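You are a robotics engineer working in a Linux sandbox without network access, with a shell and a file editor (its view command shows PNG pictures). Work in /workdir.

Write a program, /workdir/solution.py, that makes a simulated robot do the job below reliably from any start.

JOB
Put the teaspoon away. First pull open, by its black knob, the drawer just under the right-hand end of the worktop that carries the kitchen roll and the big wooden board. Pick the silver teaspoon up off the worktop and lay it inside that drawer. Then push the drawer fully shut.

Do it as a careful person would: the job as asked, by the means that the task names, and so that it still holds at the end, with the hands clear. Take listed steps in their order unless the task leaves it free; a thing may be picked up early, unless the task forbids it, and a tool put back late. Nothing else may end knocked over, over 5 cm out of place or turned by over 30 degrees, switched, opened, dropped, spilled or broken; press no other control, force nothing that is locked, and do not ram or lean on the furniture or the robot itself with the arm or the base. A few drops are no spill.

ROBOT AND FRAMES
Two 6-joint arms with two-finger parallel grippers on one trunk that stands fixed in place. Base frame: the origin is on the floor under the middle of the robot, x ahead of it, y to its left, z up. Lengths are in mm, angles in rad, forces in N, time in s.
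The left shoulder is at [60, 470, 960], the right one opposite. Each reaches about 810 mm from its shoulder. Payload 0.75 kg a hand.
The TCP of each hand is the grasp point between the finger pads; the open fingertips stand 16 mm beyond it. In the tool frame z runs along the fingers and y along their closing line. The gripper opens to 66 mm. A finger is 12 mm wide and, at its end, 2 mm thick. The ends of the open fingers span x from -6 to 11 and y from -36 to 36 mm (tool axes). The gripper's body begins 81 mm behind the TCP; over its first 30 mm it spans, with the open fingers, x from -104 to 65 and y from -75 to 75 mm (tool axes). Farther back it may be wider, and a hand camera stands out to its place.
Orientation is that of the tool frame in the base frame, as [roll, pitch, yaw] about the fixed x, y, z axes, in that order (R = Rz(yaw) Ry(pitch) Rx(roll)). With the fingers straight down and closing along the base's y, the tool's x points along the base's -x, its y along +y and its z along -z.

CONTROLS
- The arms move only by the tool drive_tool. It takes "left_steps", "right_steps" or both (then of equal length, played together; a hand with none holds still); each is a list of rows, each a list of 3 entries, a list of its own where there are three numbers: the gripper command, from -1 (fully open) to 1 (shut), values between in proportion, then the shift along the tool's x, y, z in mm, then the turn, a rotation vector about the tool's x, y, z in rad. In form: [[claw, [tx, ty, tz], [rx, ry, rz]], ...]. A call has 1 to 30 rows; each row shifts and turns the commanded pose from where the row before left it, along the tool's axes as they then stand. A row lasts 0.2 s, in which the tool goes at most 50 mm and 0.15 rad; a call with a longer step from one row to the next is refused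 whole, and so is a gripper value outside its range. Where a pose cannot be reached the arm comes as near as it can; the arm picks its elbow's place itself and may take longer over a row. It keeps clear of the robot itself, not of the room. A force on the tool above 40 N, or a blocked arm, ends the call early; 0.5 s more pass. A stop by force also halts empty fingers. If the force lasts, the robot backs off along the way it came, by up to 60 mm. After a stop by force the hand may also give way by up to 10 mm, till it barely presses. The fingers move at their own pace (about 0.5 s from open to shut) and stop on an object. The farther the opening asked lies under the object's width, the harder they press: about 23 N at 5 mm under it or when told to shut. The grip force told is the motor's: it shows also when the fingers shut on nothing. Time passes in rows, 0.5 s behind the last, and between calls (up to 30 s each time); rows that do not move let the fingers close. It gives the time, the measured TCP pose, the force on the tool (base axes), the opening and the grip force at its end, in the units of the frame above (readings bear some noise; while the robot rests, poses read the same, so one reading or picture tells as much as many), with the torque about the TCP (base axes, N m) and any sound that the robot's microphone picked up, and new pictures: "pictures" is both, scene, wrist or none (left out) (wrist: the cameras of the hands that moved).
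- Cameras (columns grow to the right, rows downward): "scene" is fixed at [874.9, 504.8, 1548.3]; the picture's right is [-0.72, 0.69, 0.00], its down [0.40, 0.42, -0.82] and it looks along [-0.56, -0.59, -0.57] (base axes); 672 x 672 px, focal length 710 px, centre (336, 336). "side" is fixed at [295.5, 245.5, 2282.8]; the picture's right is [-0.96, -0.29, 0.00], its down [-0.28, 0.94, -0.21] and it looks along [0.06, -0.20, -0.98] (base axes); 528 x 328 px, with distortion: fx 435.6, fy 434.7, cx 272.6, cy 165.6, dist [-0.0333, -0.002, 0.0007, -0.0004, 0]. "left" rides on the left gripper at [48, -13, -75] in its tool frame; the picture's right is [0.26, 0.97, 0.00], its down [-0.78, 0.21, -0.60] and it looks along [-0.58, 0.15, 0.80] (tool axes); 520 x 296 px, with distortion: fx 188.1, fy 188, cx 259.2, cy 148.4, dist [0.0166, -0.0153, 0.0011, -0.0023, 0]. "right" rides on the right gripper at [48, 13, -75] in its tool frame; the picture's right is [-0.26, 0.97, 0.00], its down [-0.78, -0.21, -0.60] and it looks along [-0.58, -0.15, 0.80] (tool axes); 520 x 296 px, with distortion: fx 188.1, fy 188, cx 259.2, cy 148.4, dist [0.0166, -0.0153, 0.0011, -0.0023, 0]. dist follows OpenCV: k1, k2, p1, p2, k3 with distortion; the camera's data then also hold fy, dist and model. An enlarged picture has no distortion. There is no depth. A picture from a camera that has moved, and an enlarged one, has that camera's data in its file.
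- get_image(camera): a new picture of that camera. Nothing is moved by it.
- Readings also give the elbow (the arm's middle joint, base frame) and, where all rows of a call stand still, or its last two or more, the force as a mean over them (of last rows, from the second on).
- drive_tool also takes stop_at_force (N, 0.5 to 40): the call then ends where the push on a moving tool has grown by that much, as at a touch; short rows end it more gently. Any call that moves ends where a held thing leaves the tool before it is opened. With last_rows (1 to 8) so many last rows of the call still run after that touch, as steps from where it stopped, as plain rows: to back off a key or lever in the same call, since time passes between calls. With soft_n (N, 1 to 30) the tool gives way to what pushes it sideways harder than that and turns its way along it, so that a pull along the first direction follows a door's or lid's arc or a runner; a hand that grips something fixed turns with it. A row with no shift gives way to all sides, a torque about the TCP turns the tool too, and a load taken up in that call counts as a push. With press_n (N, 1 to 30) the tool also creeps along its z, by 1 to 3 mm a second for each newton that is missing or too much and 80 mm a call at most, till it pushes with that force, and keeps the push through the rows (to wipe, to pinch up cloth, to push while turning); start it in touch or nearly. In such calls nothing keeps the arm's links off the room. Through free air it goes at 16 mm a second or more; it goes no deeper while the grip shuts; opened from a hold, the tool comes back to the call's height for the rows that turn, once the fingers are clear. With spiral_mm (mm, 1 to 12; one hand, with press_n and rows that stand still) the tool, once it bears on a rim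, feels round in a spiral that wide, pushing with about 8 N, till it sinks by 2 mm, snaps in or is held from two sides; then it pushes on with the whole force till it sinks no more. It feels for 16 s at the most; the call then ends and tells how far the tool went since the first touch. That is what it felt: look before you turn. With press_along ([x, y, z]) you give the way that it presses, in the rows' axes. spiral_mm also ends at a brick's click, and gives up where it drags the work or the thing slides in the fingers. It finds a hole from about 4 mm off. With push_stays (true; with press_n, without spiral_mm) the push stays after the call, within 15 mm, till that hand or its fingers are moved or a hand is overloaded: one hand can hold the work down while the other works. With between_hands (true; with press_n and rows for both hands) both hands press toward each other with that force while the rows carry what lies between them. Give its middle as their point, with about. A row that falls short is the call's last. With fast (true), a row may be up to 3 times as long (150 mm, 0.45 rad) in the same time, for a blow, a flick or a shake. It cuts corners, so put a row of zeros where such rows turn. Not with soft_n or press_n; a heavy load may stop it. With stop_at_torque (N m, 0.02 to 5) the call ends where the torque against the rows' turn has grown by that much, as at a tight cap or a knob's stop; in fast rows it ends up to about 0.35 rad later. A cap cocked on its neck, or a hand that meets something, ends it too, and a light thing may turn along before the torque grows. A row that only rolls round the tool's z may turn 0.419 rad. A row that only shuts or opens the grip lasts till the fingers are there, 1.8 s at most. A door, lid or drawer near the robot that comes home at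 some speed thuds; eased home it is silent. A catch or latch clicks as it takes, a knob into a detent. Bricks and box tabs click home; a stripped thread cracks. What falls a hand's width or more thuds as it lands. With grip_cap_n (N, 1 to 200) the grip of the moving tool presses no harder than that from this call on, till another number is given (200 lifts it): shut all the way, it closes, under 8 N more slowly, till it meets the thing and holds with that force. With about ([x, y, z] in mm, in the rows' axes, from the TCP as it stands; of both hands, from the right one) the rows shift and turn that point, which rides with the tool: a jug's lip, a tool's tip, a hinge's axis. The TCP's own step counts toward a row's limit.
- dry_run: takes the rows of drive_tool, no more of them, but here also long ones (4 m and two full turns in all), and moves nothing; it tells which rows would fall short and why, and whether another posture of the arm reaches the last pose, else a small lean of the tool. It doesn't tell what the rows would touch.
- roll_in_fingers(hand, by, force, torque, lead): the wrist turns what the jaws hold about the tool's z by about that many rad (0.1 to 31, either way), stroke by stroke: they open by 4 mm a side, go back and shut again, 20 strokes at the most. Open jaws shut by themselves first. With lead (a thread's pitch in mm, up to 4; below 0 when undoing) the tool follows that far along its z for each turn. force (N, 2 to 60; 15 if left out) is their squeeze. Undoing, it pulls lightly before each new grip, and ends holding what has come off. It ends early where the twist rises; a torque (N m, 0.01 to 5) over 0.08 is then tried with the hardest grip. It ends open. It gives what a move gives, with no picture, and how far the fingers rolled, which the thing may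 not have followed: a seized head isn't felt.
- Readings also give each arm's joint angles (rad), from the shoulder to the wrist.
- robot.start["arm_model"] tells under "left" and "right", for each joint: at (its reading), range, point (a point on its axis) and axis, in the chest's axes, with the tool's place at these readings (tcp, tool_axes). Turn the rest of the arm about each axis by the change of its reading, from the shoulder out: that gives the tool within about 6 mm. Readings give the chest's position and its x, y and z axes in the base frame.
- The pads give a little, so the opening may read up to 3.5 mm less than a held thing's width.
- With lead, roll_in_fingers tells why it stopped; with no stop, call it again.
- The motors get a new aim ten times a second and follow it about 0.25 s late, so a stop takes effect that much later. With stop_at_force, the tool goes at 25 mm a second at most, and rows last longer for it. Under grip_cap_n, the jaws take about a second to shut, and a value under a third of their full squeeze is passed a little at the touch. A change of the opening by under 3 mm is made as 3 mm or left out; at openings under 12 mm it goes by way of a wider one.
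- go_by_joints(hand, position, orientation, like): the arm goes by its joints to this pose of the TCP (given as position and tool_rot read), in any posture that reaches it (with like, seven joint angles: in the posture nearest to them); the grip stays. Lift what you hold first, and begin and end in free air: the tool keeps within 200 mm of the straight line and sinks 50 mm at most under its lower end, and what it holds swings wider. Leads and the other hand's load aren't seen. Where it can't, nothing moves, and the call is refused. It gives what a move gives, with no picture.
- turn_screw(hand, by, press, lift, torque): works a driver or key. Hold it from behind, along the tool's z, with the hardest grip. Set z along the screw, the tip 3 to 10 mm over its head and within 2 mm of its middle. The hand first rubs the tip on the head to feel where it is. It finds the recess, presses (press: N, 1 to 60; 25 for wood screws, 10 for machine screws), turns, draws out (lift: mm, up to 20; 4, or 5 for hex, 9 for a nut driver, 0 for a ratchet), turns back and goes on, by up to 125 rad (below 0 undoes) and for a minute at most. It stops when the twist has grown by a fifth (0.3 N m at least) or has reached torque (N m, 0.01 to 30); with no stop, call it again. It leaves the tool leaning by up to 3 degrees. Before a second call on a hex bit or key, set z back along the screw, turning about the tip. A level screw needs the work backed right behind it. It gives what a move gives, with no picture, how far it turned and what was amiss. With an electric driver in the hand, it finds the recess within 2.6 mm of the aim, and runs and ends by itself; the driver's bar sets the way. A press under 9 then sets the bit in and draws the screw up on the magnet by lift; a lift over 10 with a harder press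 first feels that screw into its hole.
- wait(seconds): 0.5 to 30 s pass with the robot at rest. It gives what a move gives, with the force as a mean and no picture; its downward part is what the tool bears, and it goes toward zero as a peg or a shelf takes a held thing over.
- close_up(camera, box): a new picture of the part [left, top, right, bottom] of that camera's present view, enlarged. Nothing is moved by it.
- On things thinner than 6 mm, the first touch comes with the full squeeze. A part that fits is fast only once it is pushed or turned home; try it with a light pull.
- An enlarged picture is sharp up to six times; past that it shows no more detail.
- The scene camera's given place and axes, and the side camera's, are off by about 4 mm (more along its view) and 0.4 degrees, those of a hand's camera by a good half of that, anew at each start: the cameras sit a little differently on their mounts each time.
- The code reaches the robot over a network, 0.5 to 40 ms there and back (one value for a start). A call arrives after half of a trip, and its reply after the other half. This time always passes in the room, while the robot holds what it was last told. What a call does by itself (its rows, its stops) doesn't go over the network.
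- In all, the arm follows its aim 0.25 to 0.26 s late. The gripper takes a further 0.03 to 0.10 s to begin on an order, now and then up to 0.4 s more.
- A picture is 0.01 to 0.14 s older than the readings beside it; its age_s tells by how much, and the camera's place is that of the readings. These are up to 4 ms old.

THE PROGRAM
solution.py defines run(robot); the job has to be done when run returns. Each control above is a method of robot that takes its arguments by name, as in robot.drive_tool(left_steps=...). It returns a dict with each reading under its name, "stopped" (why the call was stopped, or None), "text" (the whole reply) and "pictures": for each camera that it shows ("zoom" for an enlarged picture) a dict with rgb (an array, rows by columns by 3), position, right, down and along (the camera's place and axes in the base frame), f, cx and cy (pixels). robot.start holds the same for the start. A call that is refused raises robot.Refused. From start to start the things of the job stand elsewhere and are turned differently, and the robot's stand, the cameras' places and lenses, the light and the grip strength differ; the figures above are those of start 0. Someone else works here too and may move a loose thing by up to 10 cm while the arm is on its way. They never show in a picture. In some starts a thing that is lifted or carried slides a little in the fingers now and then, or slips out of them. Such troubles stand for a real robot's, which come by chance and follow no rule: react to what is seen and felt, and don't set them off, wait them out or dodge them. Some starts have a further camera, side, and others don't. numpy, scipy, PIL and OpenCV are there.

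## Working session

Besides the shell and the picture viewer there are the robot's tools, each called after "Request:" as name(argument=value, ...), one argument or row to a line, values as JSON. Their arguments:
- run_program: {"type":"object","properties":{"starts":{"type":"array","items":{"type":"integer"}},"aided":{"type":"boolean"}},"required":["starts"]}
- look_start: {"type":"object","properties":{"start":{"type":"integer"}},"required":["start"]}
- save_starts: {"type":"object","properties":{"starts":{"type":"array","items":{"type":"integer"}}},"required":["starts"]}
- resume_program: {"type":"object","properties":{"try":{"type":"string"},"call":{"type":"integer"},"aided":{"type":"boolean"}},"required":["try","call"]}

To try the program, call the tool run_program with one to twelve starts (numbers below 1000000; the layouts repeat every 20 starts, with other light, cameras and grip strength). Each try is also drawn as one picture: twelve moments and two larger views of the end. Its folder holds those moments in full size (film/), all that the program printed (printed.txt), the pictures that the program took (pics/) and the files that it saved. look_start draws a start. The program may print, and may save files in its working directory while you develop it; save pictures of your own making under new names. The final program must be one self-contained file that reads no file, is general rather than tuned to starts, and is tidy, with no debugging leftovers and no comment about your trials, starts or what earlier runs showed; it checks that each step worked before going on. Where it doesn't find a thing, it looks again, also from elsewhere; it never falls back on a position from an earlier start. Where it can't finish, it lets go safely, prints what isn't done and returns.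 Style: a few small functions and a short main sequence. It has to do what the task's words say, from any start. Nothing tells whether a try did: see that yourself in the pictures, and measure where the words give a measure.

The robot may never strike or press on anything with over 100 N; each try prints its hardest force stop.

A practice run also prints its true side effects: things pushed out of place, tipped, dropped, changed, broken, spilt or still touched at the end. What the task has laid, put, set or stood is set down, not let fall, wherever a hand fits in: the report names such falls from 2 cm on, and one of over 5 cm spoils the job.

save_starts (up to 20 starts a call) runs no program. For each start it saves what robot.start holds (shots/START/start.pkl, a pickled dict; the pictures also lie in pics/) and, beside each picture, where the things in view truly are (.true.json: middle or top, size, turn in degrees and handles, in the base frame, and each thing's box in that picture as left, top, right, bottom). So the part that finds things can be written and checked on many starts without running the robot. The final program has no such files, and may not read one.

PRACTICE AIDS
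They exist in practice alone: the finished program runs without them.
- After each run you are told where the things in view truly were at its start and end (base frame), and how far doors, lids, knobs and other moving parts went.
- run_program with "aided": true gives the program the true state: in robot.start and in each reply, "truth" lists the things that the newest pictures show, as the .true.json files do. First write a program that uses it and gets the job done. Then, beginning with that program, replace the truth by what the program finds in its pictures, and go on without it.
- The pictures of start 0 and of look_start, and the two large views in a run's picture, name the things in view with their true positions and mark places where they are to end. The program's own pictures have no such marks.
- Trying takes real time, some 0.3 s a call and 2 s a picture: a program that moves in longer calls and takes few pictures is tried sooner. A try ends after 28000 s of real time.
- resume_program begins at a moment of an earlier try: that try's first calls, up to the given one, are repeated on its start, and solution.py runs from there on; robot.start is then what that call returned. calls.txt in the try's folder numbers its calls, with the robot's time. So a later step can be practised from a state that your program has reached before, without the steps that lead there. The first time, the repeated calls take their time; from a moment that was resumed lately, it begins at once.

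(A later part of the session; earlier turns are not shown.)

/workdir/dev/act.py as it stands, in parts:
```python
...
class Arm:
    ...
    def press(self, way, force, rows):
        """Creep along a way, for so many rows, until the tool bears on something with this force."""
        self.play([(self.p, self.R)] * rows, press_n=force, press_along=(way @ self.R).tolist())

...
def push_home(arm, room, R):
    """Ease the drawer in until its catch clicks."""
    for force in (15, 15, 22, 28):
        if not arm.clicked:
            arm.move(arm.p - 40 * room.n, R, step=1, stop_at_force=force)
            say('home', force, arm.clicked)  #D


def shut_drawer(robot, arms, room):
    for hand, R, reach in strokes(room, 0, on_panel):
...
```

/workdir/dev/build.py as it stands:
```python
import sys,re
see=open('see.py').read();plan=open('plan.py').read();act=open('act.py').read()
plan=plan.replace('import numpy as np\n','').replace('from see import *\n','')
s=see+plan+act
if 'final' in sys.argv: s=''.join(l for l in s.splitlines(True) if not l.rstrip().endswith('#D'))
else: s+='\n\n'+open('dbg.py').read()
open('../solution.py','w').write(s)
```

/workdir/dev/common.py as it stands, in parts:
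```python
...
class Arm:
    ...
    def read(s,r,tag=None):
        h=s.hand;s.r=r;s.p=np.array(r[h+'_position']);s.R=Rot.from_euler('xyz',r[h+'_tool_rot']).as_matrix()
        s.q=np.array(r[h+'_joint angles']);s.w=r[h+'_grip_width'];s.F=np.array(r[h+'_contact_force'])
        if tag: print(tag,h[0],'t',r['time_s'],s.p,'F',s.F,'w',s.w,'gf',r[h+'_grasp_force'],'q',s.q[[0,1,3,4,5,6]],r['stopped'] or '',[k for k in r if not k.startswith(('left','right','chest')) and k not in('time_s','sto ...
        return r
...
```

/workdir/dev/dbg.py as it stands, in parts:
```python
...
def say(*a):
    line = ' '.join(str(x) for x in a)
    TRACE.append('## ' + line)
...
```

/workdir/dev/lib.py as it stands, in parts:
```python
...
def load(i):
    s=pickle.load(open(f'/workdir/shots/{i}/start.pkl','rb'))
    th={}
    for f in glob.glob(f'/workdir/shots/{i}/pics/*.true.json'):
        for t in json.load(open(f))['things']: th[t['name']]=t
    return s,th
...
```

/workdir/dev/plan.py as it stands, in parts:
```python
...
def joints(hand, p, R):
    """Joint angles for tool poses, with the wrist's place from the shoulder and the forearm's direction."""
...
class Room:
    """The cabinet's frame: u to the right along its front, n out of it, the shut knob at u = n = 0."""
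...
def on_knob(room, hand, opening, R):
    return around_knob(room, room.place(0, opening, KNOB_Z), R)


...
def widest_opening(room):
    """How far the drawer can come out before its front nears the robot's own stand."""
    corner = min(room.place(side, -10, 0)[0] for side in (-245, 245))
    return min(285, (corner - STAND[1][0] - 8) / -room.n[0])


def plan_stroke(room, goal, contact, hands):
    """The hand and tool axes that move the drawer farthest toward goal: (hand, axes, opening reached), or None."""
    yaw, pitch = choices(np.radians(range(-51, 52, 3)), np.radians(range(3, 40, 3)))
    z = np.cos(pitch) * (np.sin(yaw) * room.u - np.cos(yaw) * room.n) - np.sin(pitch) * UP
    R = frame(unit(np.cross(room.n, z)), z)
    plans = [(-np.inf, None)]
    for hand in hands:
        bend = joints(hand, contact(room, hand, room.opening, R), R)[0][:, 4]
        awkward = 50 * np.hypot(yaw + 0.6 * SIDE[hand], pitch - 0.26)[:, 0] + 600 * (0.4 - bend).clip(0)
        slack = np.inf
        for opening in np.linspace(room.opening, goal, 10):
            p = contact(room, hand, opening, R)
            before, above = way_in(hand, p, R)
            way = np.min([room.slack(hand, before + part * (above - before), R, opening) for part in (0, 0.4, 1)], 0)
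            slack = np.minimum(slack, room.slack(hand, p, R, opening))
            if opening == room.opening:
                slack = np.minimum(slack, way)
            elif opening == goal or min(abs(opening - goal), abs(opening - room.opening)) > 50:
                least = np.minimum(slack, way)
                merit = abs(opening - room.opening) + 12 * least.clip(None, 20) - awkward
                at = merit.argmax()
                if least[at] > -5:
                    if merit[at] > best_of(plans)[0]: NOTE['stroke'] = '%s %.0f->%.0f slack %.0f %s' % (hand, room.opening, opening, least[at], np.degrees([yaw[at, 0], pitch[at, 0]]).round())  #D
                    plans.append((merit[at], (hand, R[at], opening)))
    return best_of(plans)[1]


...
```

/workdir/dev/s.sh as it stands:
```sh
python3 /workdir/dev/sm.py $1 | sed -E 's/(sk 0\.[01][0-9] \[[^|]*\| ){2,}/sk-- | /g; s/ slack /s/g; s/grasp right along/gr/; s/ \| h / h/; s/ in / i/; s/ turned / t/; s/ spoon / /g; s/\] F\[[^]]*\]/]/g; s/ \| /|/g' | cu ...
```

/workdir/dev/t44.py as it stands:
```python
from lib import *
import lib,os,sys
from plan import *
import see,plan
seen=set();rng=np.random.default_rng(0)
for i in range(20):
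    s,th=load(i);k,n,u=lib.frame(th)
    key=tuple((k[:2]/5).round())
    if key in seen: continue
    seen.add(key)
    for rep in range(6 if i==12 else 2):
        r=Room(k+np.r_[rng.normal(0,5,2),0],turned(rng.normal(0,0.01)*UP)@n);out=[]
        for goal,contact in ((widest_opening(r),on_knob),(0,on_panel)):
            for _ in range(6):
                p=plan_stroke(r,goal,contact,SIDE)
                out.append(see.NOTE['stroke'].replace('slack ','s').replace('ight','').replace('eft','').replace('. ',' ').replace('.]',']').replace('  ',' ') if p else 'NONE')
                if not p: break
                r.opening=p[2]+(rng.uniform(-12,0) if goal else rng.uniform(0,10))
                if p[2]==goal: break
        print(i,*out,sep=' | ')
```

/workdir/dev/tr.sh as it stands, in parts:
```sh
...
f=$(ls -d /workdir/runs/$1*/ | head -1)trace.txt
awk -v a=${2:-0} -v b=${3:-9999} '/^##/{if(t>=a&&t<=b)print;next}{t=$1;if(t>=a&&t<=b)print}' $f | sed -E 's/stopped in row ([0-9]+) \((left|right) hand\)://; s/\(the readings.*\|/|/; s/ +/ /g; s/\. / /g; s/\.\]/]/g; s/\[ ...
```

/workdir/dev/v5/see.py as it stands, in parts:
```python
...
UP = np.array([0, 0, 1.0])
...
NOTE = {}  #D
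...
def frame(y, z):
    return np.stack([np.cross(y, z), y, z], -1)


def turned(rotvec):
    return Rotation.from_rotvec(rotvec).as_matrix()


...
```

```bash
cd /workdir/dev && ./s.sh 078 2500 | sed -E 's/\|hk [0-9 ]*//g; s/camera scene \[[^]]*\]\|//; s/\|drawer [^|]*//g; s/\|w[0-9.]+ \[[^]]*\]//g; s/ view [-0-9.]*//; s/\|scene.*\|touch [^|]*/ .../' | cut -c1-900; tail -14 ../runs/078_start232/trace.txt | sed -E 's/spoon \[.*//; s/stopped in row ([0-9]+) \((left|right) hand\)://; s/\(the readings.*\|/|/' | cut -c1-190
```

```text
078_start216 sk 0.50 [-1.5 0.3/0.0|right 0->138s21 [-24 21]|lean -0.20 5.0/2.4|!F 40 N|tug 0 57.3/59.9|follow 101.2/104.1|pull 134.7/132.0|sk 0.58 [0.2 133.3/132.4|left 133->249s22 [33 12]|pull 243.0/239.4|sk 0.33 [0.5 241.2/239.5 ...|left 241->54s29 [24 12]|sk 0.54 [0 53.6/53.4|right 54->0s18 [0 33]|home 15 True/0.0|sk 0.48 [0 0/0.0 
078_start232 sk 0.51 [-0 0/0.0|right 0->140s20 [-24 21]|lean -0.20 31.1/30.8|pull 137.2/136.4|sk 0.47 [-0.3 136.6/136.5|left 137->253s25 [33 12]|pull 244.9/241.6|sk 0.59 [-0.7 242.6/241.9 ...|left 243->54s31 [24 12]|sk 0.50 [-0.2 59.1/59.6|right 59->0s17 [-3 33]|home 15 True/0.9|sk 0.51 [-0.2 0.9/0.8 
078_start236 sk 0.45 [4.6 -1.8/0.0|right 0->141s18 [-27 21]|lean -0.20 17.0/15.1|!F 40 N|tug 0 54.2/54.1|follow 97.9/97.9|pull 139.4/136.7|sk 0.59 [0.3 136.9/137.0|left 137->254s27 [33 12]|pull 246.9/244.5|sk 0.36 [1.4 243.9/245.1 ...|left 244->54s20 [24 15]|sk 0.61 [-0.3 60.6/61.5|right 61->0s17 [-3 33]|home 15 False/19.0|home 15 True/-0.0|sk 0.44 [0 0/-0.0 
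078_start304 sk 0.40 [1.2 -3.3/0.0|left 0->95s27 [33 15]|lean -0.20 3.4/2.9|tug 0 31.9/32.6|pull 33.3/34.0|sk 0.65 [0.1 33.9/34.1|right 34->145s20 [-24 36]|pull 134.8/129.3|sk 0.58 [0.7 130/130.3|right 130->182s11 [-30 39]|pull 168.5/165.2|sk 0.56 [1.8 164.9/165.7|left 165->232s-1 [42 39]|pull 202.5/199.0|sk--|sk 0.58 [0.9 120/120.5|left 120->175s13 [27 39]|pull 162.9/158.0|sk 0.57 [0.9 157.5/158.2|left 157->228s-1 [42 39]|pull 201.2/198.2|sk--|sk 0.58 [0.9 120/120.4|left 120->175s13 [27 39]|pull 163.8/159.8|sk 0.56 [0.9 159.6/160.2|left 160->229s-1 [42 39]|pull 202.2/199.7|sk--|sk 0.58 [1 122.4/123.1|left 122->177s12 [27 39]|pull 163.6/161.9|sk 0.57 [0.9 141.3/142.1 
078_start312 sk 0.34 [-1.2 2.3/0.0|right 0->137s19 [-24 21]|lean -0.20 2.4/1.9|!F 40 N|tug 0 52.8/50.8|follow 99.1/97.7|pull 133.7/132.1|sk 0.38 [-1 133.1/132.3|left 133->247s25 [33 12]|pull 240.3/237.4|sk 0.43 [-0.5 238.9/237.7 ...|left 239->53s33 [24 12]|sk 0.36 [-0.2 59.7/59.4|left 60->0s14 [6 18]|home 15 True/0.1|sk 0.34 [0 0/0.1 
## stroke right 59->0 slack 17 [-3. 33.]
154.8 r [ 404.  -24. 1106.] F[ 0. -1. -4.] w29.5 g0 q[ 0.24 -0.5   1.89 -0.    1.77 -0.  ]   | 59.6 
156.7 r [ 173.  126. 1198.] F[ 19. -11. -13.] w29.5 g0 q[ 1.28  0.36  0.92 -1.07  2.1  -1.51]   | 59.6 
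160.3 r [136. 130. 846.] F[15. -6.  4.] w0.0 g22 q[ 1.25  0.74  1.5  -0.88  1.5  -0.72]   | 59.6 
161.0 r [135. 130. 844.] F[16. -7.  5.] w0.0 g21 q[ 1.25  0.75  1.49 -0.88  1.5  -0.71]   | 59.6 
162.9 r [126.  93. 790.] F[-5.  2.  2.] w0.0 g21 q[ 1.18  0.84  1.53 -0.95  1.36 -0.63]   | 59.6 
164.6 r [133.  42. 777.] F[-16.  11.  -8.] w0.0 g22 q[ 1.08  0.83  1.62 -1.03  1.27 -0.63]   | 43.8 
171.1 r [134.  -0. 774.] F[-16.   8.  -9.] w0.0 g21 q[ 0.98  0.82  1.66 -1.09  1.21 -0.62] click  | 0.9 
## home 15 True
172.9 r [141.  58. 825.] F[ 2. -1. -8.] w0.0 g22 q[ 1.11  0.72  1.64 -0.97  1.36 -0.69]   | 0.8 
176.4 r [ 179.   69. 1190.] F[ 1. -1. -9.] w0.0 g22 q[ 1.17  0.23  1.14 -1.03  1.97 -1.48]   | 0.8 
178.2 r [ 408.  -33. 1106.] F[-10.  -6.   9.] w0.0 g22 q[ 0.19 -0.49  1.88 -0.01  1.77 -0.01]   | 0.8 
180.1 r [ 578. -121. 1106.] F[-1. -8.  4.] w0.0 g21 q[-0.79 -0.49  1.88  0.    1.77  0.  ]   | 0.8 
## scene knob 0.51 [ -0.2   0.9 785. ]
```

```bash
cd /workdir/dev && cat > t45.py <<'E'
from lib import *
import lib,os,sys
from plan import *
import see,plan
rng=np.random.default_rng(0)
for i in (0,5,9,12,14,18,7):
    s,th=load(i);k,n,u=lib.frame(th);out=[]
    for rep in range(6):
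        r=Room(k+np.r_[rng.normal(0,4,2),0],turned(rng.normal(0,0.008)*UP)@n)
        p=plan_stroke(r,widest_opening(r),on_knob,['left'])
        out.append(see.NOTE['stroke'].replace('slack ','s').replace('left 0->','').replace('. ',' ').replace('.]',']').replace('  ',' ') if p else 'NONE')
        if p and rep==0:
            P=on_knob(r,'left',0,p[1]);q,w,f=joints('left',P,p[1]);out.append('(q%s span %.0f)'%(q,np.linalg.norm(w)))
    print(i,*out,sep=' | ')
E
python3 t45.py
```

```text
0 | NONE | NONE | NONE | NONE | NONE | NONE
5 | 222 s13 [-6 18] | (q[ 0.89  1.19  0.99 -2.52  0.34 -0.86] span 560) | 222 s4 [-3 18] | 222 s7 [-6 18] | 222 s14 [-3 18] | 222 s15 [-3 18] | 222 s11 [-3 18]
9 | NONE | NONE | NONE | NONE | NONE | NONE
12 | 163 s16 [ 0 21] | (q[ 0.95  1.18  0.96 -2.44  0.25 -0.62] span 563) | 199 s2 [ 3 21] | 194 s2 [ 6 18] | 193 s7 [ 0 18] | 203 s6 [ 3 18] | 159 s17 [ 0 21]
14 | NONE | NONE | NONE | NONE | NONE | NONE
18 | NONE | NONE | NONE | NONE | NONE | NONE
7 | NONE | NONE | NONE | NONE | NONE | NONE
```

```bash
cd /workdir/dev && python3 - <<'E'
s=open('plan.py').read()
assert s.count("if least[at] > -5:")==1
s=s.replace("if least[at] > -5:","if least[at] > 1:")
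open('plan.py','w').write(s)
s=open('act.py').read()
s=s.replace('''"""Ease the drawer in until its catch clicks."""''','''"""Ease the drawer in until its catch clicks, then press it home."""''')
s=s.replace('''            say('home', force, arm.clicked)  #D
''','''            say('home', force, arm.clicked)  #D
    arm.press(-room.n, 10, 8)
    say('home pressed')  #D
''')
open('act.py','w').write(s)
E
python3 build.py; python3 t44.py | grep -E "^(2|4|7|9) "
```

```text
2 | r 0->285 s21 [-24 21] | r 279->0 s4 [ 3 39]
2 | r 0->285 s21 [-24 21] | r 281->0 s8 [ 3 39]
4 | l 0->95 s24 [33 15] | l 87->153 s20 [27 33] | NONE | l 148->66 s20 [27 33] | r 69->0 s27 [-30 15]
4 | l 0->95 s27 [33 15] | l 86->152 s20 [27 33] | NONE | r 148->66 s20 [-27 33] | r 66->0 s27 [-30 15]
7 | r 0->285 s21 [-24 21] | l 284->190 s21 [21 15] | r 193->0 s20 [-9 21]
7 | r 0->285 s21 [-24 21] | l 284->158 s23 [ 9 18] | r 163->0 s21 [-24 21]
9 | r 0->95 s14 [-42 21] | l 89->285 s27 [18 15] | l 282->94 s21 [12 24] | r 99->0 s20 [-33 18]
9 | r 0->95 s14 [-42 21] | l 92->285 s23 [24 12] | l 284->63 s20 [ 0 30] | r 64->0 s20 [-33 18]
```

Request:
run_program(
  starts=[232,304,222],
  aided=true,
)

```text
start 232: the program ran to its end; ended at 183 s after 100 calls; force stops 0; side effects: none; picture: runs/079_start232/film.png
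truly, at the start (base frame, mm): cutlery drawer middle [675.0, -272.0, 763.0], slid to 0.0 (shut 0.0, open 410.0); teaspoon middle [622.0, -209.0, 917.0], turned -39.0 degrees; toddler beaker middle [467.0, -368.0, 953.0], turned -135.0 degrees
truly, at the end (base frame, mm): cutlery drawer middle [675.0, -272.0, 763.0], slid to 0.0 (shut 0.0, open 410.0); teaspoon middle [577.0, -266.0, 743.0], turned 33.0 degrees; toddler beaker middle [467.0, -368.0, 953.0], turned -135.0 degrees
truly, parts that move: cutlery drawer slides from 0 (shut) to 410 (open) mm: 0 at the start, 0 to 240.5 on the way, 0 at the end; cereal cupboard door turns from 0 (shut) to 100 (open) degrees: 0 at the start, 0 to 0 on the way, 0 at the end; utensil drawer slides from 0 (shut) to 410 (open) mm: 0 at the start, 0 to 0 on the way, 0 at the end

start 304: the program ran to its end; ended at 75 s after 45 calls; force stops 0; side effects: none; picture: runs/079_start304/film.png
truly, at the start (base frame, mm): cutlery drawer middle [769.0, 35.0, 763.0], slid to 0.0 (shut 0.0, open 410.0); teaspoon middle [806.0, 102.0, 917.0], turned -113.0 degrees
truly, at the end (base frame, mm): cutlery drawer middle [623.0, 35.0, 763.0], slid to 146.0 (shut 0.0, open 410.0); teaspoon middle [806.0, 102.0, 917.0], turned -113.0 degrees
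truly, parts that move: cutlery drawer slides from 0 (shut) to 410 (open) mm: 0 at the start, 0 to 146.4 on the way, 146 at the end; cereal cupboard door turns from 0 (shut) to 100 (open) degrees: 0 at the start, 0 to 0 on the way, 0 at the end
Not done: opening the drawer, laying the spoon in the drawer, shutting the drawer (the drawer did not open far enough).

start 222: the program ran to its end; ended at 194 s after 105 calls; force stops 0; side effects: none; picture: runs/079_start222/film.png
truly, at the start (base frame, mm): cutlery drawer middle [781.0, -519.0, 763.0], slid to 0.0 (shut 0.0, open 410.0); teaspoon middle [671.0, -483.0, 917.0], turned 118.0 degrees; toddler beaker middle [588.0, -684.0, 953.0], turned -135.0 degrees
truly, at the end (base frame, mm): cutlery drawer middle [781.0, -519.0, 763.0], slid to 0.0 (shut 0.0, open 410.0); teaspoon middle [678.0, -532.0, 743.0], turned 69.0 degrees; toddler beaker middle [588.0, -684.0, 953.0], turned -135.0 degrees
truly, parts that move: cutlery drawer slides from 0 (shut) to 410 (open) mm: 0 at the start, 0 to 289.8 on the way, 0 at the end; cereal cupboard door turns from 0 (shut) to 100 (open) degrees: 0 at the start, 0 to 0 on the way, 0 at the end
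```

```bash
cd /workdir/dev && python3 build.py final; wc ../solution.py; awk 'length>120' ../solution.py; grep -nE "NOTE|CAMS|FIXED|FLIP|BEFORE|say\(|keep\(|trace\(|truth|#D" ../solution.py; cd .. && python3 -c "import solution; print('ok')"
```

```text
  994  6106 45463 ../solution.py
ok
```

```bash
cd /workdir && sed -n 1,420p solution.py
```

```text
"""Put the teaspoon away: open the drawer by its knob, lay the spoon inside and push the drawer shut.

Lengths are in mm and angles in rad. A pose is a pair (p, R): the TCP's place and the tool's axes as columns.
"""
import itertools

import cv2
import numpy as np
from scipy.spatial.transform import Rotation

UP = np.array([0, 0, 1.0])
NO_MATCH = (0, None, None)

# The furniture. Where it stands is found in the pictures.
TOP, SLAB, KNOB_Z, FLOOR = 910.0, 870.0, 785.0, 736.0  # heights: worktop, its underside, knob, drawer's floor
END, EDGE = 289.0, 8.0  # from the shut knob to the worktop's right-hand end, and out to its front edge
FRONT = -10.5  # from the knob's middle out to where the fingertips meet the drawer's front
FREE = 20.0  # opening beyond which the drawer no longer draws itself shut
KNOB = np.array([(-24, 7.5), (-21, 4.5), (-8, 4.5), (-3, 14), (2, 15), (8, 11), (10, 3)])  # (along its axis, radius)
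PLATE = np.array([(12, 14), (28, 7), (42, 5), (54, 10), (64, 3), (71, 7), (79.5, 0)])  # (sideways, half height)

# The robot.
SIDE = {"left": -1, "right": 1}
UPPER, FORE, HAND, CRANK = 305.9, 300.0, 200.0, 0.1974  # link lengths and the upper arm's crank angle
LOW = np.array([-3.05, -1.81, 0.2, -3.05, 0.15, -2.85])
HIGH = np.array([3.05, 1.22, 3.1, 3.05, 2.19, 2.85])
STAND = ((-240, -600, 0), (170, 600, 833))
FINGERTIP, SPOON_IN_HAND, RAIL = np.array([(5, 0, 16.0), (0, 0, 6), (0, 0, -86)])  # places in the tool
SIGHT = np.array([-0.5, 0, 0.87])  # the way the hand camera looks at what is about to be taken, in the tool
CLEAR = 1130.0  # height at which a hand travels over everything within its reach


# ---------------------------------------------------------------- geometry

def unit(v):
    return v / np.linalg.norm(v, axis=-1, keepdims=True)


def dot(a, b):
    return (a * b).sum(-1)


def heading(angle):
    return np.stack([np.cos(angle), np.sin(angle), 0 * angle], -1)


def frame(y, z):
    return np.stack([np.cross(y, z), y, z], -1)


def turned(rotvec):
    return Rotation.from_rotvec(rotvec).as_matrix()


def turn_between(R, end_R):
    """The rotation vector, in R's own axes, that leads from R to end_R."""
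    return Rotation.from_matrix(R.T @ end_R).as_rotvec()


def between(start, end, count):
    """Evenly spaced poses on the straight way from start to end, the end included."""
    (p, R), (end_p, end_R) = start, end
    turn = turn_between(R, end_R)
    return [(p + part * (end_p - p), R @ turned(part * turn)) for part in np.arange(1, count + 1) / count]


def lattice(origin, a, b, along_a, along_b):
    return origin + along_a[None, :, None] * a + along_b[:, None, None] * b


def best_of(matches):
    return max(matches, key=lambda match: match[0])


# ---------------------------------------------------------------- finding things in pictures

def project(pic, points):
    """Pixel coordinates of base-frame points (NaN behind the camera)."""
    d = np.asarray(points, float) - pic["position"]
    depth = d @ pic["along"]
    depth = np.where(depth > 1, depth, np.nan)
    x, y = d @ pic["right"] / depth, d @ pic["down"] / depth
    if pic.get("dist") is not None:
        k1, k2, p1, p2, k3 = pic["dist"]
        r2 = np.minimum(x * x + y * y, 3)
        gain = 1 + r2 * (k1 + r2 * (k2 + r2 * k3))
        x, y = x * gain + 2 * p1 * x * y + p2 * (r2 + 2 * x * x), y * gain + 2 * p2 * x * y + p1 * (r2 + 2 * y * y)
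    return np.stack([pic["cx"] + pic["f"] * x, pic["cy"] + pic.get("fy", pic["f"]) * y], -1)


def sample(pic, points, image=None):
    """Values of a picture at a 2-D array of base-frame points, and which of them are in view."""
    image = np.float32(pic["rgb"] if image is None else image)
    px = np.nan_to_num(project(pic, points), nan=-9).clip(-9, 9999).astype(np.float32) - 0.5
    seen = (px > 0).all(-1) & (px < np.array(image.shape[1::-1]) - 1).all(-1)
    return cv2.remap(image, px[..., 0], px[..., 1], cv2.INTER_LINEAR, borderMode=cv2.BORDER_REPLICATE), seen


def at_height(pic, points, z):
    """Where the camera's rays through these points meet the level z."""
    ray = points - pic["position"]
    return pic["position"] + ray * (z - pic["position"][2]) / ray[..., 2:]


def blur(image, sigma):
    return cv2.GaussianBlur(image.astype(np.float32), (0, 0), sigma)


def disc(size):
    return cv2.getStructuringElement(cv2.MORPH_ELLIPSE, (size, size))


def warmth(rgb):
    return (rgb[..., 0] - rgb[..., 2]) / (rgb[..., 0] + rgb[..., 2] + 20)


def speckle(rgb):
    """How strongly a picture varies in every direction at once: high on the stone, low on plain things and edges."""
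    gy, gx = np.gradient(blur(np.log(rgb.mean(-1) + 15), 1))
    xx, yy, xy = blur(gx * gx, 2), blur(gy * gy, 2), blur(gx * gy, 2)
    weak, strong = (np.sqrt(np.abs(xx + yy + sign * np.hypot(xx - yy, 2 * xy))) for sign in (-1, 1))
    return weak - 0.15 * strong


def crispness(rgb):
    """The finest detail of an enlarged picture; the stone has none, polished metal has much."""
    light = np.log(np.float32(rgb) + 25)
    fine = blur(np.linalg.norm(blur(light, 0.9) - blur(light, 1.7), axis=-1), 1.5)
    return (np.log(fine / np.median(fine) + 1e-3) / np.log(5)).clip(0, 1)


def changes(before, now):
    """Where a picture differs from an earlier one by more than a small shift explains, with a margin around."""
    old, new = blur(before["rgb"], 1), blur(now["rgb"], 1)
    excess = np.abs(new - new.clip(cv2.erode(old, disc(9)), cv2.dilate(old, disc(9)))).max(-1)
    return cv2.dilate(np.uint8(blur(excess, 1.5) > 25), disc(31))


def front_edge(points, facing):
    """The longest straight run of rim points that faces the robot: (its point nearest the origin, normal), or None."""
    on_edge = np.zeros(len(points), bool)
    for angle in np.radians(np.arange(90, 270, 0.5)):
        offset = np.where(np.cos(facing - angle) > 0.9, points @ heading(angle), np.nan)
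        votes, bins = np.histogram(offset, np.arange(-900, -150, 2.0))
        near = np.abs(offset - bins[np.convolve(votes, np.ones(3), "same").argmax()] - 1) < 4
        on_edge = max(on_edge, near, key=np.sum)
    if on_edge.sum() < 35:
        return None
    dx, dy, x, y = cv2.fitLine(points[on_edge, :2].astype(np.float32), cv2.DIST_HUBER, 1, 0.01, 0.001).ravel()
    n = np.array([dy, -dx, 0.0]) * np.sign(dx * y - dy * x)
    return n * (np.array([x, y, 0]) @ n), n


def right_end(pic, top, front, n):
    """The front corner of the worktop's right-hand end, from the points of its top."""
    u = np.cross(UP, n)
    depth = ((front - top) @ n) // 9
    rough = np.percentile([(top[depth == row] @ u).max() for row in range(2, 30) if (depth == row).any()], 70)
    across = rough + np.arange(-55, 55, 1.0)
    level = TOP - 3 if pic["position"] @ u < rough else SLAB
    rgb, seen = sample(pic, lattice(front + UP * level, u, n, across, np.arange(-330, -10, 2.0)))
    change = np.linalg.norm(np.gradient(cv2.GaussianBlur(np.log(rgb + 15), (0, 0), 0.8, sigmaY=4), axis=1), axis=-1)
    return front + u * across[(np.sqrt(change.clip(0, 0.15)) * seen).sum(0).argmax()]


def find_worktop(pic):
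    """From the speckled stone over the wooden cabinet: (place to expect the shut knob, outward direction), or None."""
    grid = lattice(UP * TOP, heading(0), heading(np.pi / 2), np.arange(200, 1200, 3.0), np.arange(-1000, 800, 3.0))
    rgb, seen = sample(pic, grid)
    stone = blur(((speckle(rgb) - 0.003) / 0.005).clip(0, 1) * (warmth(rgb) < 0.22) * seen, 2) > 0.5
    stone = cv2.morphologyEx(np.uint8(stone), cv2.MORPH_OPEN, disc(15))
    count, labels, stats, _ = cv2.connectedComponentsWithStats(stone)
    if count < 2 or stats[1:, -1].max() < 2500:
        return None
    stone = labels == 1 + stats[1:, -1].argmax()
    wood = np.uint8(blur(warmth(rgb), 0.7) > 0.3)
    rim = (wood > cv2.erode(wood, disc(3))) & (cv2.dilate(np.uint8(stone), disc(13)) > 0) & seen
    edge = front_edge(at_height(pic, grid[rim], SLAB), np.arctan2(*np.gradient(blur(wood, 2)))[rim])
    if not edge:
        return None
    front, n = edge
    return right_end(pic, grid[stone], front, n) - END * np.cross(UP, n) - EDGE * n + KNOB_Z * UP, n


def knob_shapes(n, with_plate):
    """Convex pieces of the knob, and of its back plate, as points around the knob's middle."""
    u = np.cross(UP, n)
    turn = np.linspace(0, 2 * np.pi, 24)[:, None]
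    rings = [out * n + radius * (np.cos(turn) * u + np.sin(turn) * UP) for out, radius in KNOB]
    outline = np.vstack([PLATE[::-1] * (-1, 1), PLATE])
    bars = [np.array([x * u + sign * half * UP + KNOB[0, 0] * n for sign in (-1, 1)]) for x, half in outline]
    rows = [rings, bars] if with_plate else [rings[1:]]
    return [np.vstack(pair) for row in rows for pair in zip(row, row[1:])]


def find_knob(pic, guess, n, reach, depths=(0,), rolls=(0,)):
    """The best match for the black knob within reach of the line of sight to guess: (score, place)."""
    step, half = 0.6, 130
    eye = pic["position"]
    sight, distance = unit(guess - eye), np.linalg.norm(guess - eye)
    a = unit(np.cross(sight, UP))
    b = np.cross(sight, a)
    span = step * np.arange(-half - reach // step, half + reach // step + 1)
    grid = lattice(guess, a, b, span, span)
    rgb, seen = sample(pic, grid)
    if not seen.any():
        return 0, guess
    red = (rgb[..., 0] - rgb[..., 2]).clip(0)
    dark = np.where(seen, 1 / (1 + (red / (0.3 * np.percentile(red[seen], 75) + 1)) ** 2), 0.5).astype(np.float32)
    pieces, matches = knob_shapes(n, len(depths) > 1), []
    for depth, roll in itertools.product(depths, rolls):
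        shape, axes = np.zeros((2 * half + 1,) * 2, np.uint8), turned(roll * sight) @ np.c_[a, b]
        for piece in pieces:
            rays = piece + (distance + depth) * sight
            flat = rays @ axes * distance / (rays @ sight)[:, None] / step + half
            cv2.fillConvexPoly(shape, cv2.convexHull(np.int32(flat * 16)), 1, shift=4)
        kernel = blur(shape, 1) - blur(shape, 6)
        score = cv2.matchTemplate(dark, 2 * kernel / np.abs(kernel).sum(), cv2.TM_CCORR)
        row, col = np.unravel_index(score.argmax(), score.shape)
        matches.append((score.max(), eye + (distance + depth) * unit(grid[row + half, col + half] - eye)))
    return best_of(matches)


def spoon_parts():
    """Points of the handle and of the bowl in the spoon's own frame, each with the bare strip around it."""
    x = np.arange(-68, 20, 2.0)
    z = np.interp(x, [-70, -62, -50, -10, 10, 24], [2.5, 1.5, 2.5, 10, 13, 13])
    half = np.interp(x, [-70, -30, 20], [4.3, 3.5, 1.5])
    turn = np.linspace(-2.6, 2.6, 40)
    handle = [np.c_[x, y, z] for y in (-half, 0 * half, half, -half - 6, half + 6)]
    end = np.array([[-80, y, 2] for y in np.linspace(-4, 4, 12)])
    bowl = [np.c_[46.5 + a * np.cos(turn), b * np.sin(turn), 10 + 0 * turn]
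            for a, b in ((23, 14), (20, 11), (13, 7), (31, 22))]
    return [(np.vstack(handle[:3]), np.vstack(handle[3:] + [end])), (np.vstack(bowl[:3]), bowl[3])]


def mean_under(image, offsets):
    """For every pixel, the mean of the image at these offsets from it."""
    kernel = np.zeros((141, 141), np.float32)
    cols, rows = (offsets + 70).round().astype(int).clip(0, 140).T
    np.add.at(kernel, (rows, cols), 1 / len(offsets))
    return cv2.filter2D(image.astype(np.float32), -1, kernel, borderType=cv2.BORDER_CONSTANT)


def find_spoon(pic, middle, reach, yaws=np.radians(range(0, 360, 4)), allowed=lambda points: True):
    """The best match for the spoon lying level with middle and within reach of it: (score, middle, yaw)."""
    step = 1.5
    span = np.arange(-reach - 100, reach + 100, step)
    grid = lattice(middle, heading(0), heading(np.pi / 2), span, span)
    rgb, seen = sample(pic, grid)
    inside = (np.linalg.norm(grid - middle, axis=-1) < reach) & seen & allowed(grid)
    if not inside.any():
        return NO_MATCH
    crisp = sample(pic, grid, crispness(pic["rgb"]))[0] * seen
    tint = blur(np.log(rgb + 15), 1.5)
    tint -= np.median(tint[inside], 0)
    unlike_ground = np.abs(tint.mean(-1)) / 0.6 + np.abs(tint[..., 0] - tint[..., 2]) / 0.35 - 0.6
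    busy = np.maximum(crisp, unlike_ground.clip(0, 1) * seen)
    matches = []
    for yaw in yaws:
        axes, score = np.array([heading(yaw), heading(yaw + np.pi / 2), UP]), inside
        for part in spoon_parts():
            metal, ground = (at_height(pic, middle + points @ axes, middle[2]) - middle for points in part)
            contrast = mean_under(crisp, metal[:, :2] / step) - mean_under(busy, ground[:, :2] / step)
            score = score * np.sqrt(contrast.clip(0))
        at = np.unravel_index(score.argmax(), score.shape)
        matches.append((score[at], grid[at], yaw))
    return best_of(matches)


def find_beaker(pic, room):
    """Where the orange beaker stands on the worktop (room coordinates), or None."""
    grid = lattice(room.place(0, 0, TOP), room.u, room.n, np.arange(-100, END, 3.0), np.arange(-400, 0, 3.0))
    rgb, seen = sample(pic, grid)
    inside = grid[cv2.erode(np.uint8((warmth(rgb) > 0.3) & seen), disc(13), borderValue=0) > 0]
    if not len(inside):
        return None
    distance = np.linalg.norm(inside - pic["position"], axis=-1)
    return room.local(inside[distance < distance.min() + 10].mean(0))[:2]


# ---------------------------------------------------------------- planning poses

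def shoulder(hand):
    return np.array([60, -470 * SIDE[hand], 960.0])


def outward(hand, p):
    """The level direction from the shoulder toward p."""
    return unit((p - shoulder(hand)) * (1, 1, 0))


def joints(hand, p, R):
    """Joint angles for tool poses, with the wrist's place from the shoulder and the forearm's direction."""
    y, z = R[..., 1], R[..., 2]
    wrist = p - HAND * z - shoulder(hand)
    span = np.linalg.norm(wrist, axis=-1)
    waist = np.arctan2(wrist[..., 1], wrist[..., 0])
    spread = np.arccos(np.clip((UPPER**2 + span**2 - FORE**2) / (2 * UPPER * span), -1, 1))
    upper = np.arccos(wrist[..., 2] / span) - spread
    elbow = np.arccos(np.clip((span**2 - UPPER**2 - FORE**2) / (2 * UPPER * FORE), -1, 1))
    forearm = np.sin(upper + elbow)[..., None] * heading(waist) + np.cos(upper + elbow)[..., None] * UP
    side = np.cross(UP, heading(waist))
    below = np.cross(side, forearm)
    twist = np.arctan2(dot(z, side), dot(z, below))
    hinge = np.cos(twist)[..., None] * side - np.sin(twist)[..., None] * below
    bend = np.arccos(np.clip(dot(z, forearm), -1, 1))
    roll = np.arctan2(dot(y, np.cross(z, hinge)), dot(y, hinge))
    sign = SIDE[hand]
    return np.stack([sign * waist, upper - CRANK, elbow + CRANK, sign * twist, bend, sign * roll], -1), wrist, forearm


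def box_points(low, high, counts):
    return np.stack(np.meshgrid(*map(np.linspace, low, high, counts)), -1).reshape(-1, 3)


GRIPPER = np.vstack([box_points((-22, -45, -50), (27, 45, -50), (2, 3, 1)),  # fingers
                     box_points((-25, -75, -100), (28, 75, -72), (2, 5, 2)),  # rail
                     box_points((-104, -23, -160), (-55, 23, -100), (2, 2, 2)),  # motor
                     box_points((64, -22, -88), (64, 22, -66), (1, 2, 2)),  # camera
                     box_points((-24, -24, -220), (24, 24, -130), (2, 2, 3))])  # wrist


def distance_to(boxes, points):
    """Least distance from a set of points to any of the boxes (negative inside one)."""
    least = np.inf
    for low, high in boxes:
        excess = np.maximum(low - points, points - high)
        least = np.minimum(least, (np.linalg.norm(excess.clip(0), axis=-1) + excess.max(-1).clip(None, 0)).min(-1))
    return least


class Room:
    """The cabinet's frame: u to the right along its front, n out of it, the shut knob at u = n = 0."""

    def __init__(self, knob, n):
        self.n, self.u = n, np.cross(UP, n)
        self.origin, self.axes = knob * (1, 1, 0), np.c_[self.u, n, UP]
        self.opening, self.beaker, self.camera = 0.0, None, None

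    def place(self, u, n, z):
        return self.origin + self.axes @ (u, n, z)

    def local(self, points):
        return (points - self.origin) @ self.axes

    def on_stone(self, points):
        u, n, _ = np.moveaxis(self.local(points), -1, 0)
        return (u > -125) & (u < END - 20) & (n > -340) & (n < EDGE)

    def in_gap(self, points, inmost=EDGE):
        """Whether points lie in or over the open part of the drawer."""
        u, n, _ = np.moveaxis(self.local(points), -1, 0)
        return (abs(u) < 230) & (n > inmost) & (n < self.opening - 32)

    def gap_middle(self):
        return self.place(0, (EDGE + self.opening - 32) / 2, FLOOR)

    def boxes(self, opening):
        boxes = [((-1500, -600, SLAB), (END, EDGE, TOP)),  # worktop
                 ((-1500, -600, 0), (260, -15, SLAB)),  # cabinet
                 ((-1500, -600, TOP), (-140, -60, 952)),  # board
                 ((-140, -600, TOP), (260, -370, 1260)),  # things along the wall
                 ((-245, opening - 32, 710), (245, opening - 10, 860)),  # drawer's front, floor and sides
                 ((-245, 0, 710), (245, opening - 10, FLOOR)),
                 ((-245, 0, 710), (-232, opening, 855)),
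                 ((232, 0, 710), (245, opening, 855))]
        if self.beaker is not None:
            boxes.append(((*(self.beaker - 32), TOP), (*(self.beaker + 32), 995)))
        return boxes

    def slack(self, hand, p, R, opening):
        """How far poses are from a collision and from the arm's limits, in mm or the like."""
        q, wrist, forearm = joints(hand, p, R)
        least = np.minimum(400 * np.minimum(q - LOW, HIGH - q).min(-1), 1.5 * (604 - np.linalg.norm(wrist, axis=-1)))
        gripper = p[..., None, :] + GRIPPER @ np.swapaxes(R, -1, -2)
        bone = (shoulder(hand) + wrist)[..., None, :] - forearm[..., None, :] * np.linspace(30, FORE, 7)[:, None]
        for points, radius in ((gripper, 0), (bone, 25)):
            gap = np.minimum(distance_to(self.boxes(opening), self.local(points)), distance_to([STAND], points))
            least = np.minimum(least, gap - radius)
        return least


def choices(*ranges):
    """Every combination of the given values, one column array for each range."""
    return [axis.reshape(-1, 1) for axis in np.meshgrid(*ranges)]


def folded(hand, waist):
    """The pose with the arm drawn in and the fingers down."""
    ahead = heading(waist * SIDE[hand])
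    return shoulder(hand) + 200 * ahead + 150 * UP, frame(np.cross(UP, ahead), -UP)


def plan_parking(room, hand, eye):
    """Where the folded arm least hides the knob's track and the worktop from a camera: (clearance, waist angle)."""
    track = box_points((-30, 0, KNOB_Z), (130, 285, KNOB_Z), (2, 6, 1))
    stone = box_points((-60, -250, TOP), (200, 0, TOP), (3, 3, 1))
    sights, plans = unit(room.origin + np.vstack([track, stone]) @ room.axes.T - eye), []
    for waist in (-0.8, -1.3, -1.8, -0.3):
        p, R = folded(hand, waist)
        _, wrist, forearm = joints(hand, p, R)
        bones = shoulder(hand) + np.linspace([0 * wrist, wrist], wrist - FORE * forearm, 5).reshape(-1, 3)
        points = np.vstack([p + GRIPPER @ R.T, bones])
        gaps = np.linalg.norm(np.cross(points[:, None] - eye, sights), axis=-1).min(0)
        plans.append((gaps.clip(0, 110).mean(), waist))
    return best_of(plans)


def raised(hand, p, R):
    """The pose with the whole arm tipped up about the shoulder until the tool is clear."""
    reach = p - shoulder(hand)
    angle = np.arcsin((CLEAR - shoulder(hand)[2]) / np.linalg.norm(reach)) - np.arcsin(unit(reach)[2])
    turn = turned(max(angle, 0) * unit(np.cross(reach - HAND * R[:, 2], UP)))
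    return shoulder(hand) + turn @ reach, turn @ R


def lookout(hand, aim):
    """A pose above the worktop from which the hand camera overlooks the place aim."""
    ahead = outward(hand, aim)
```

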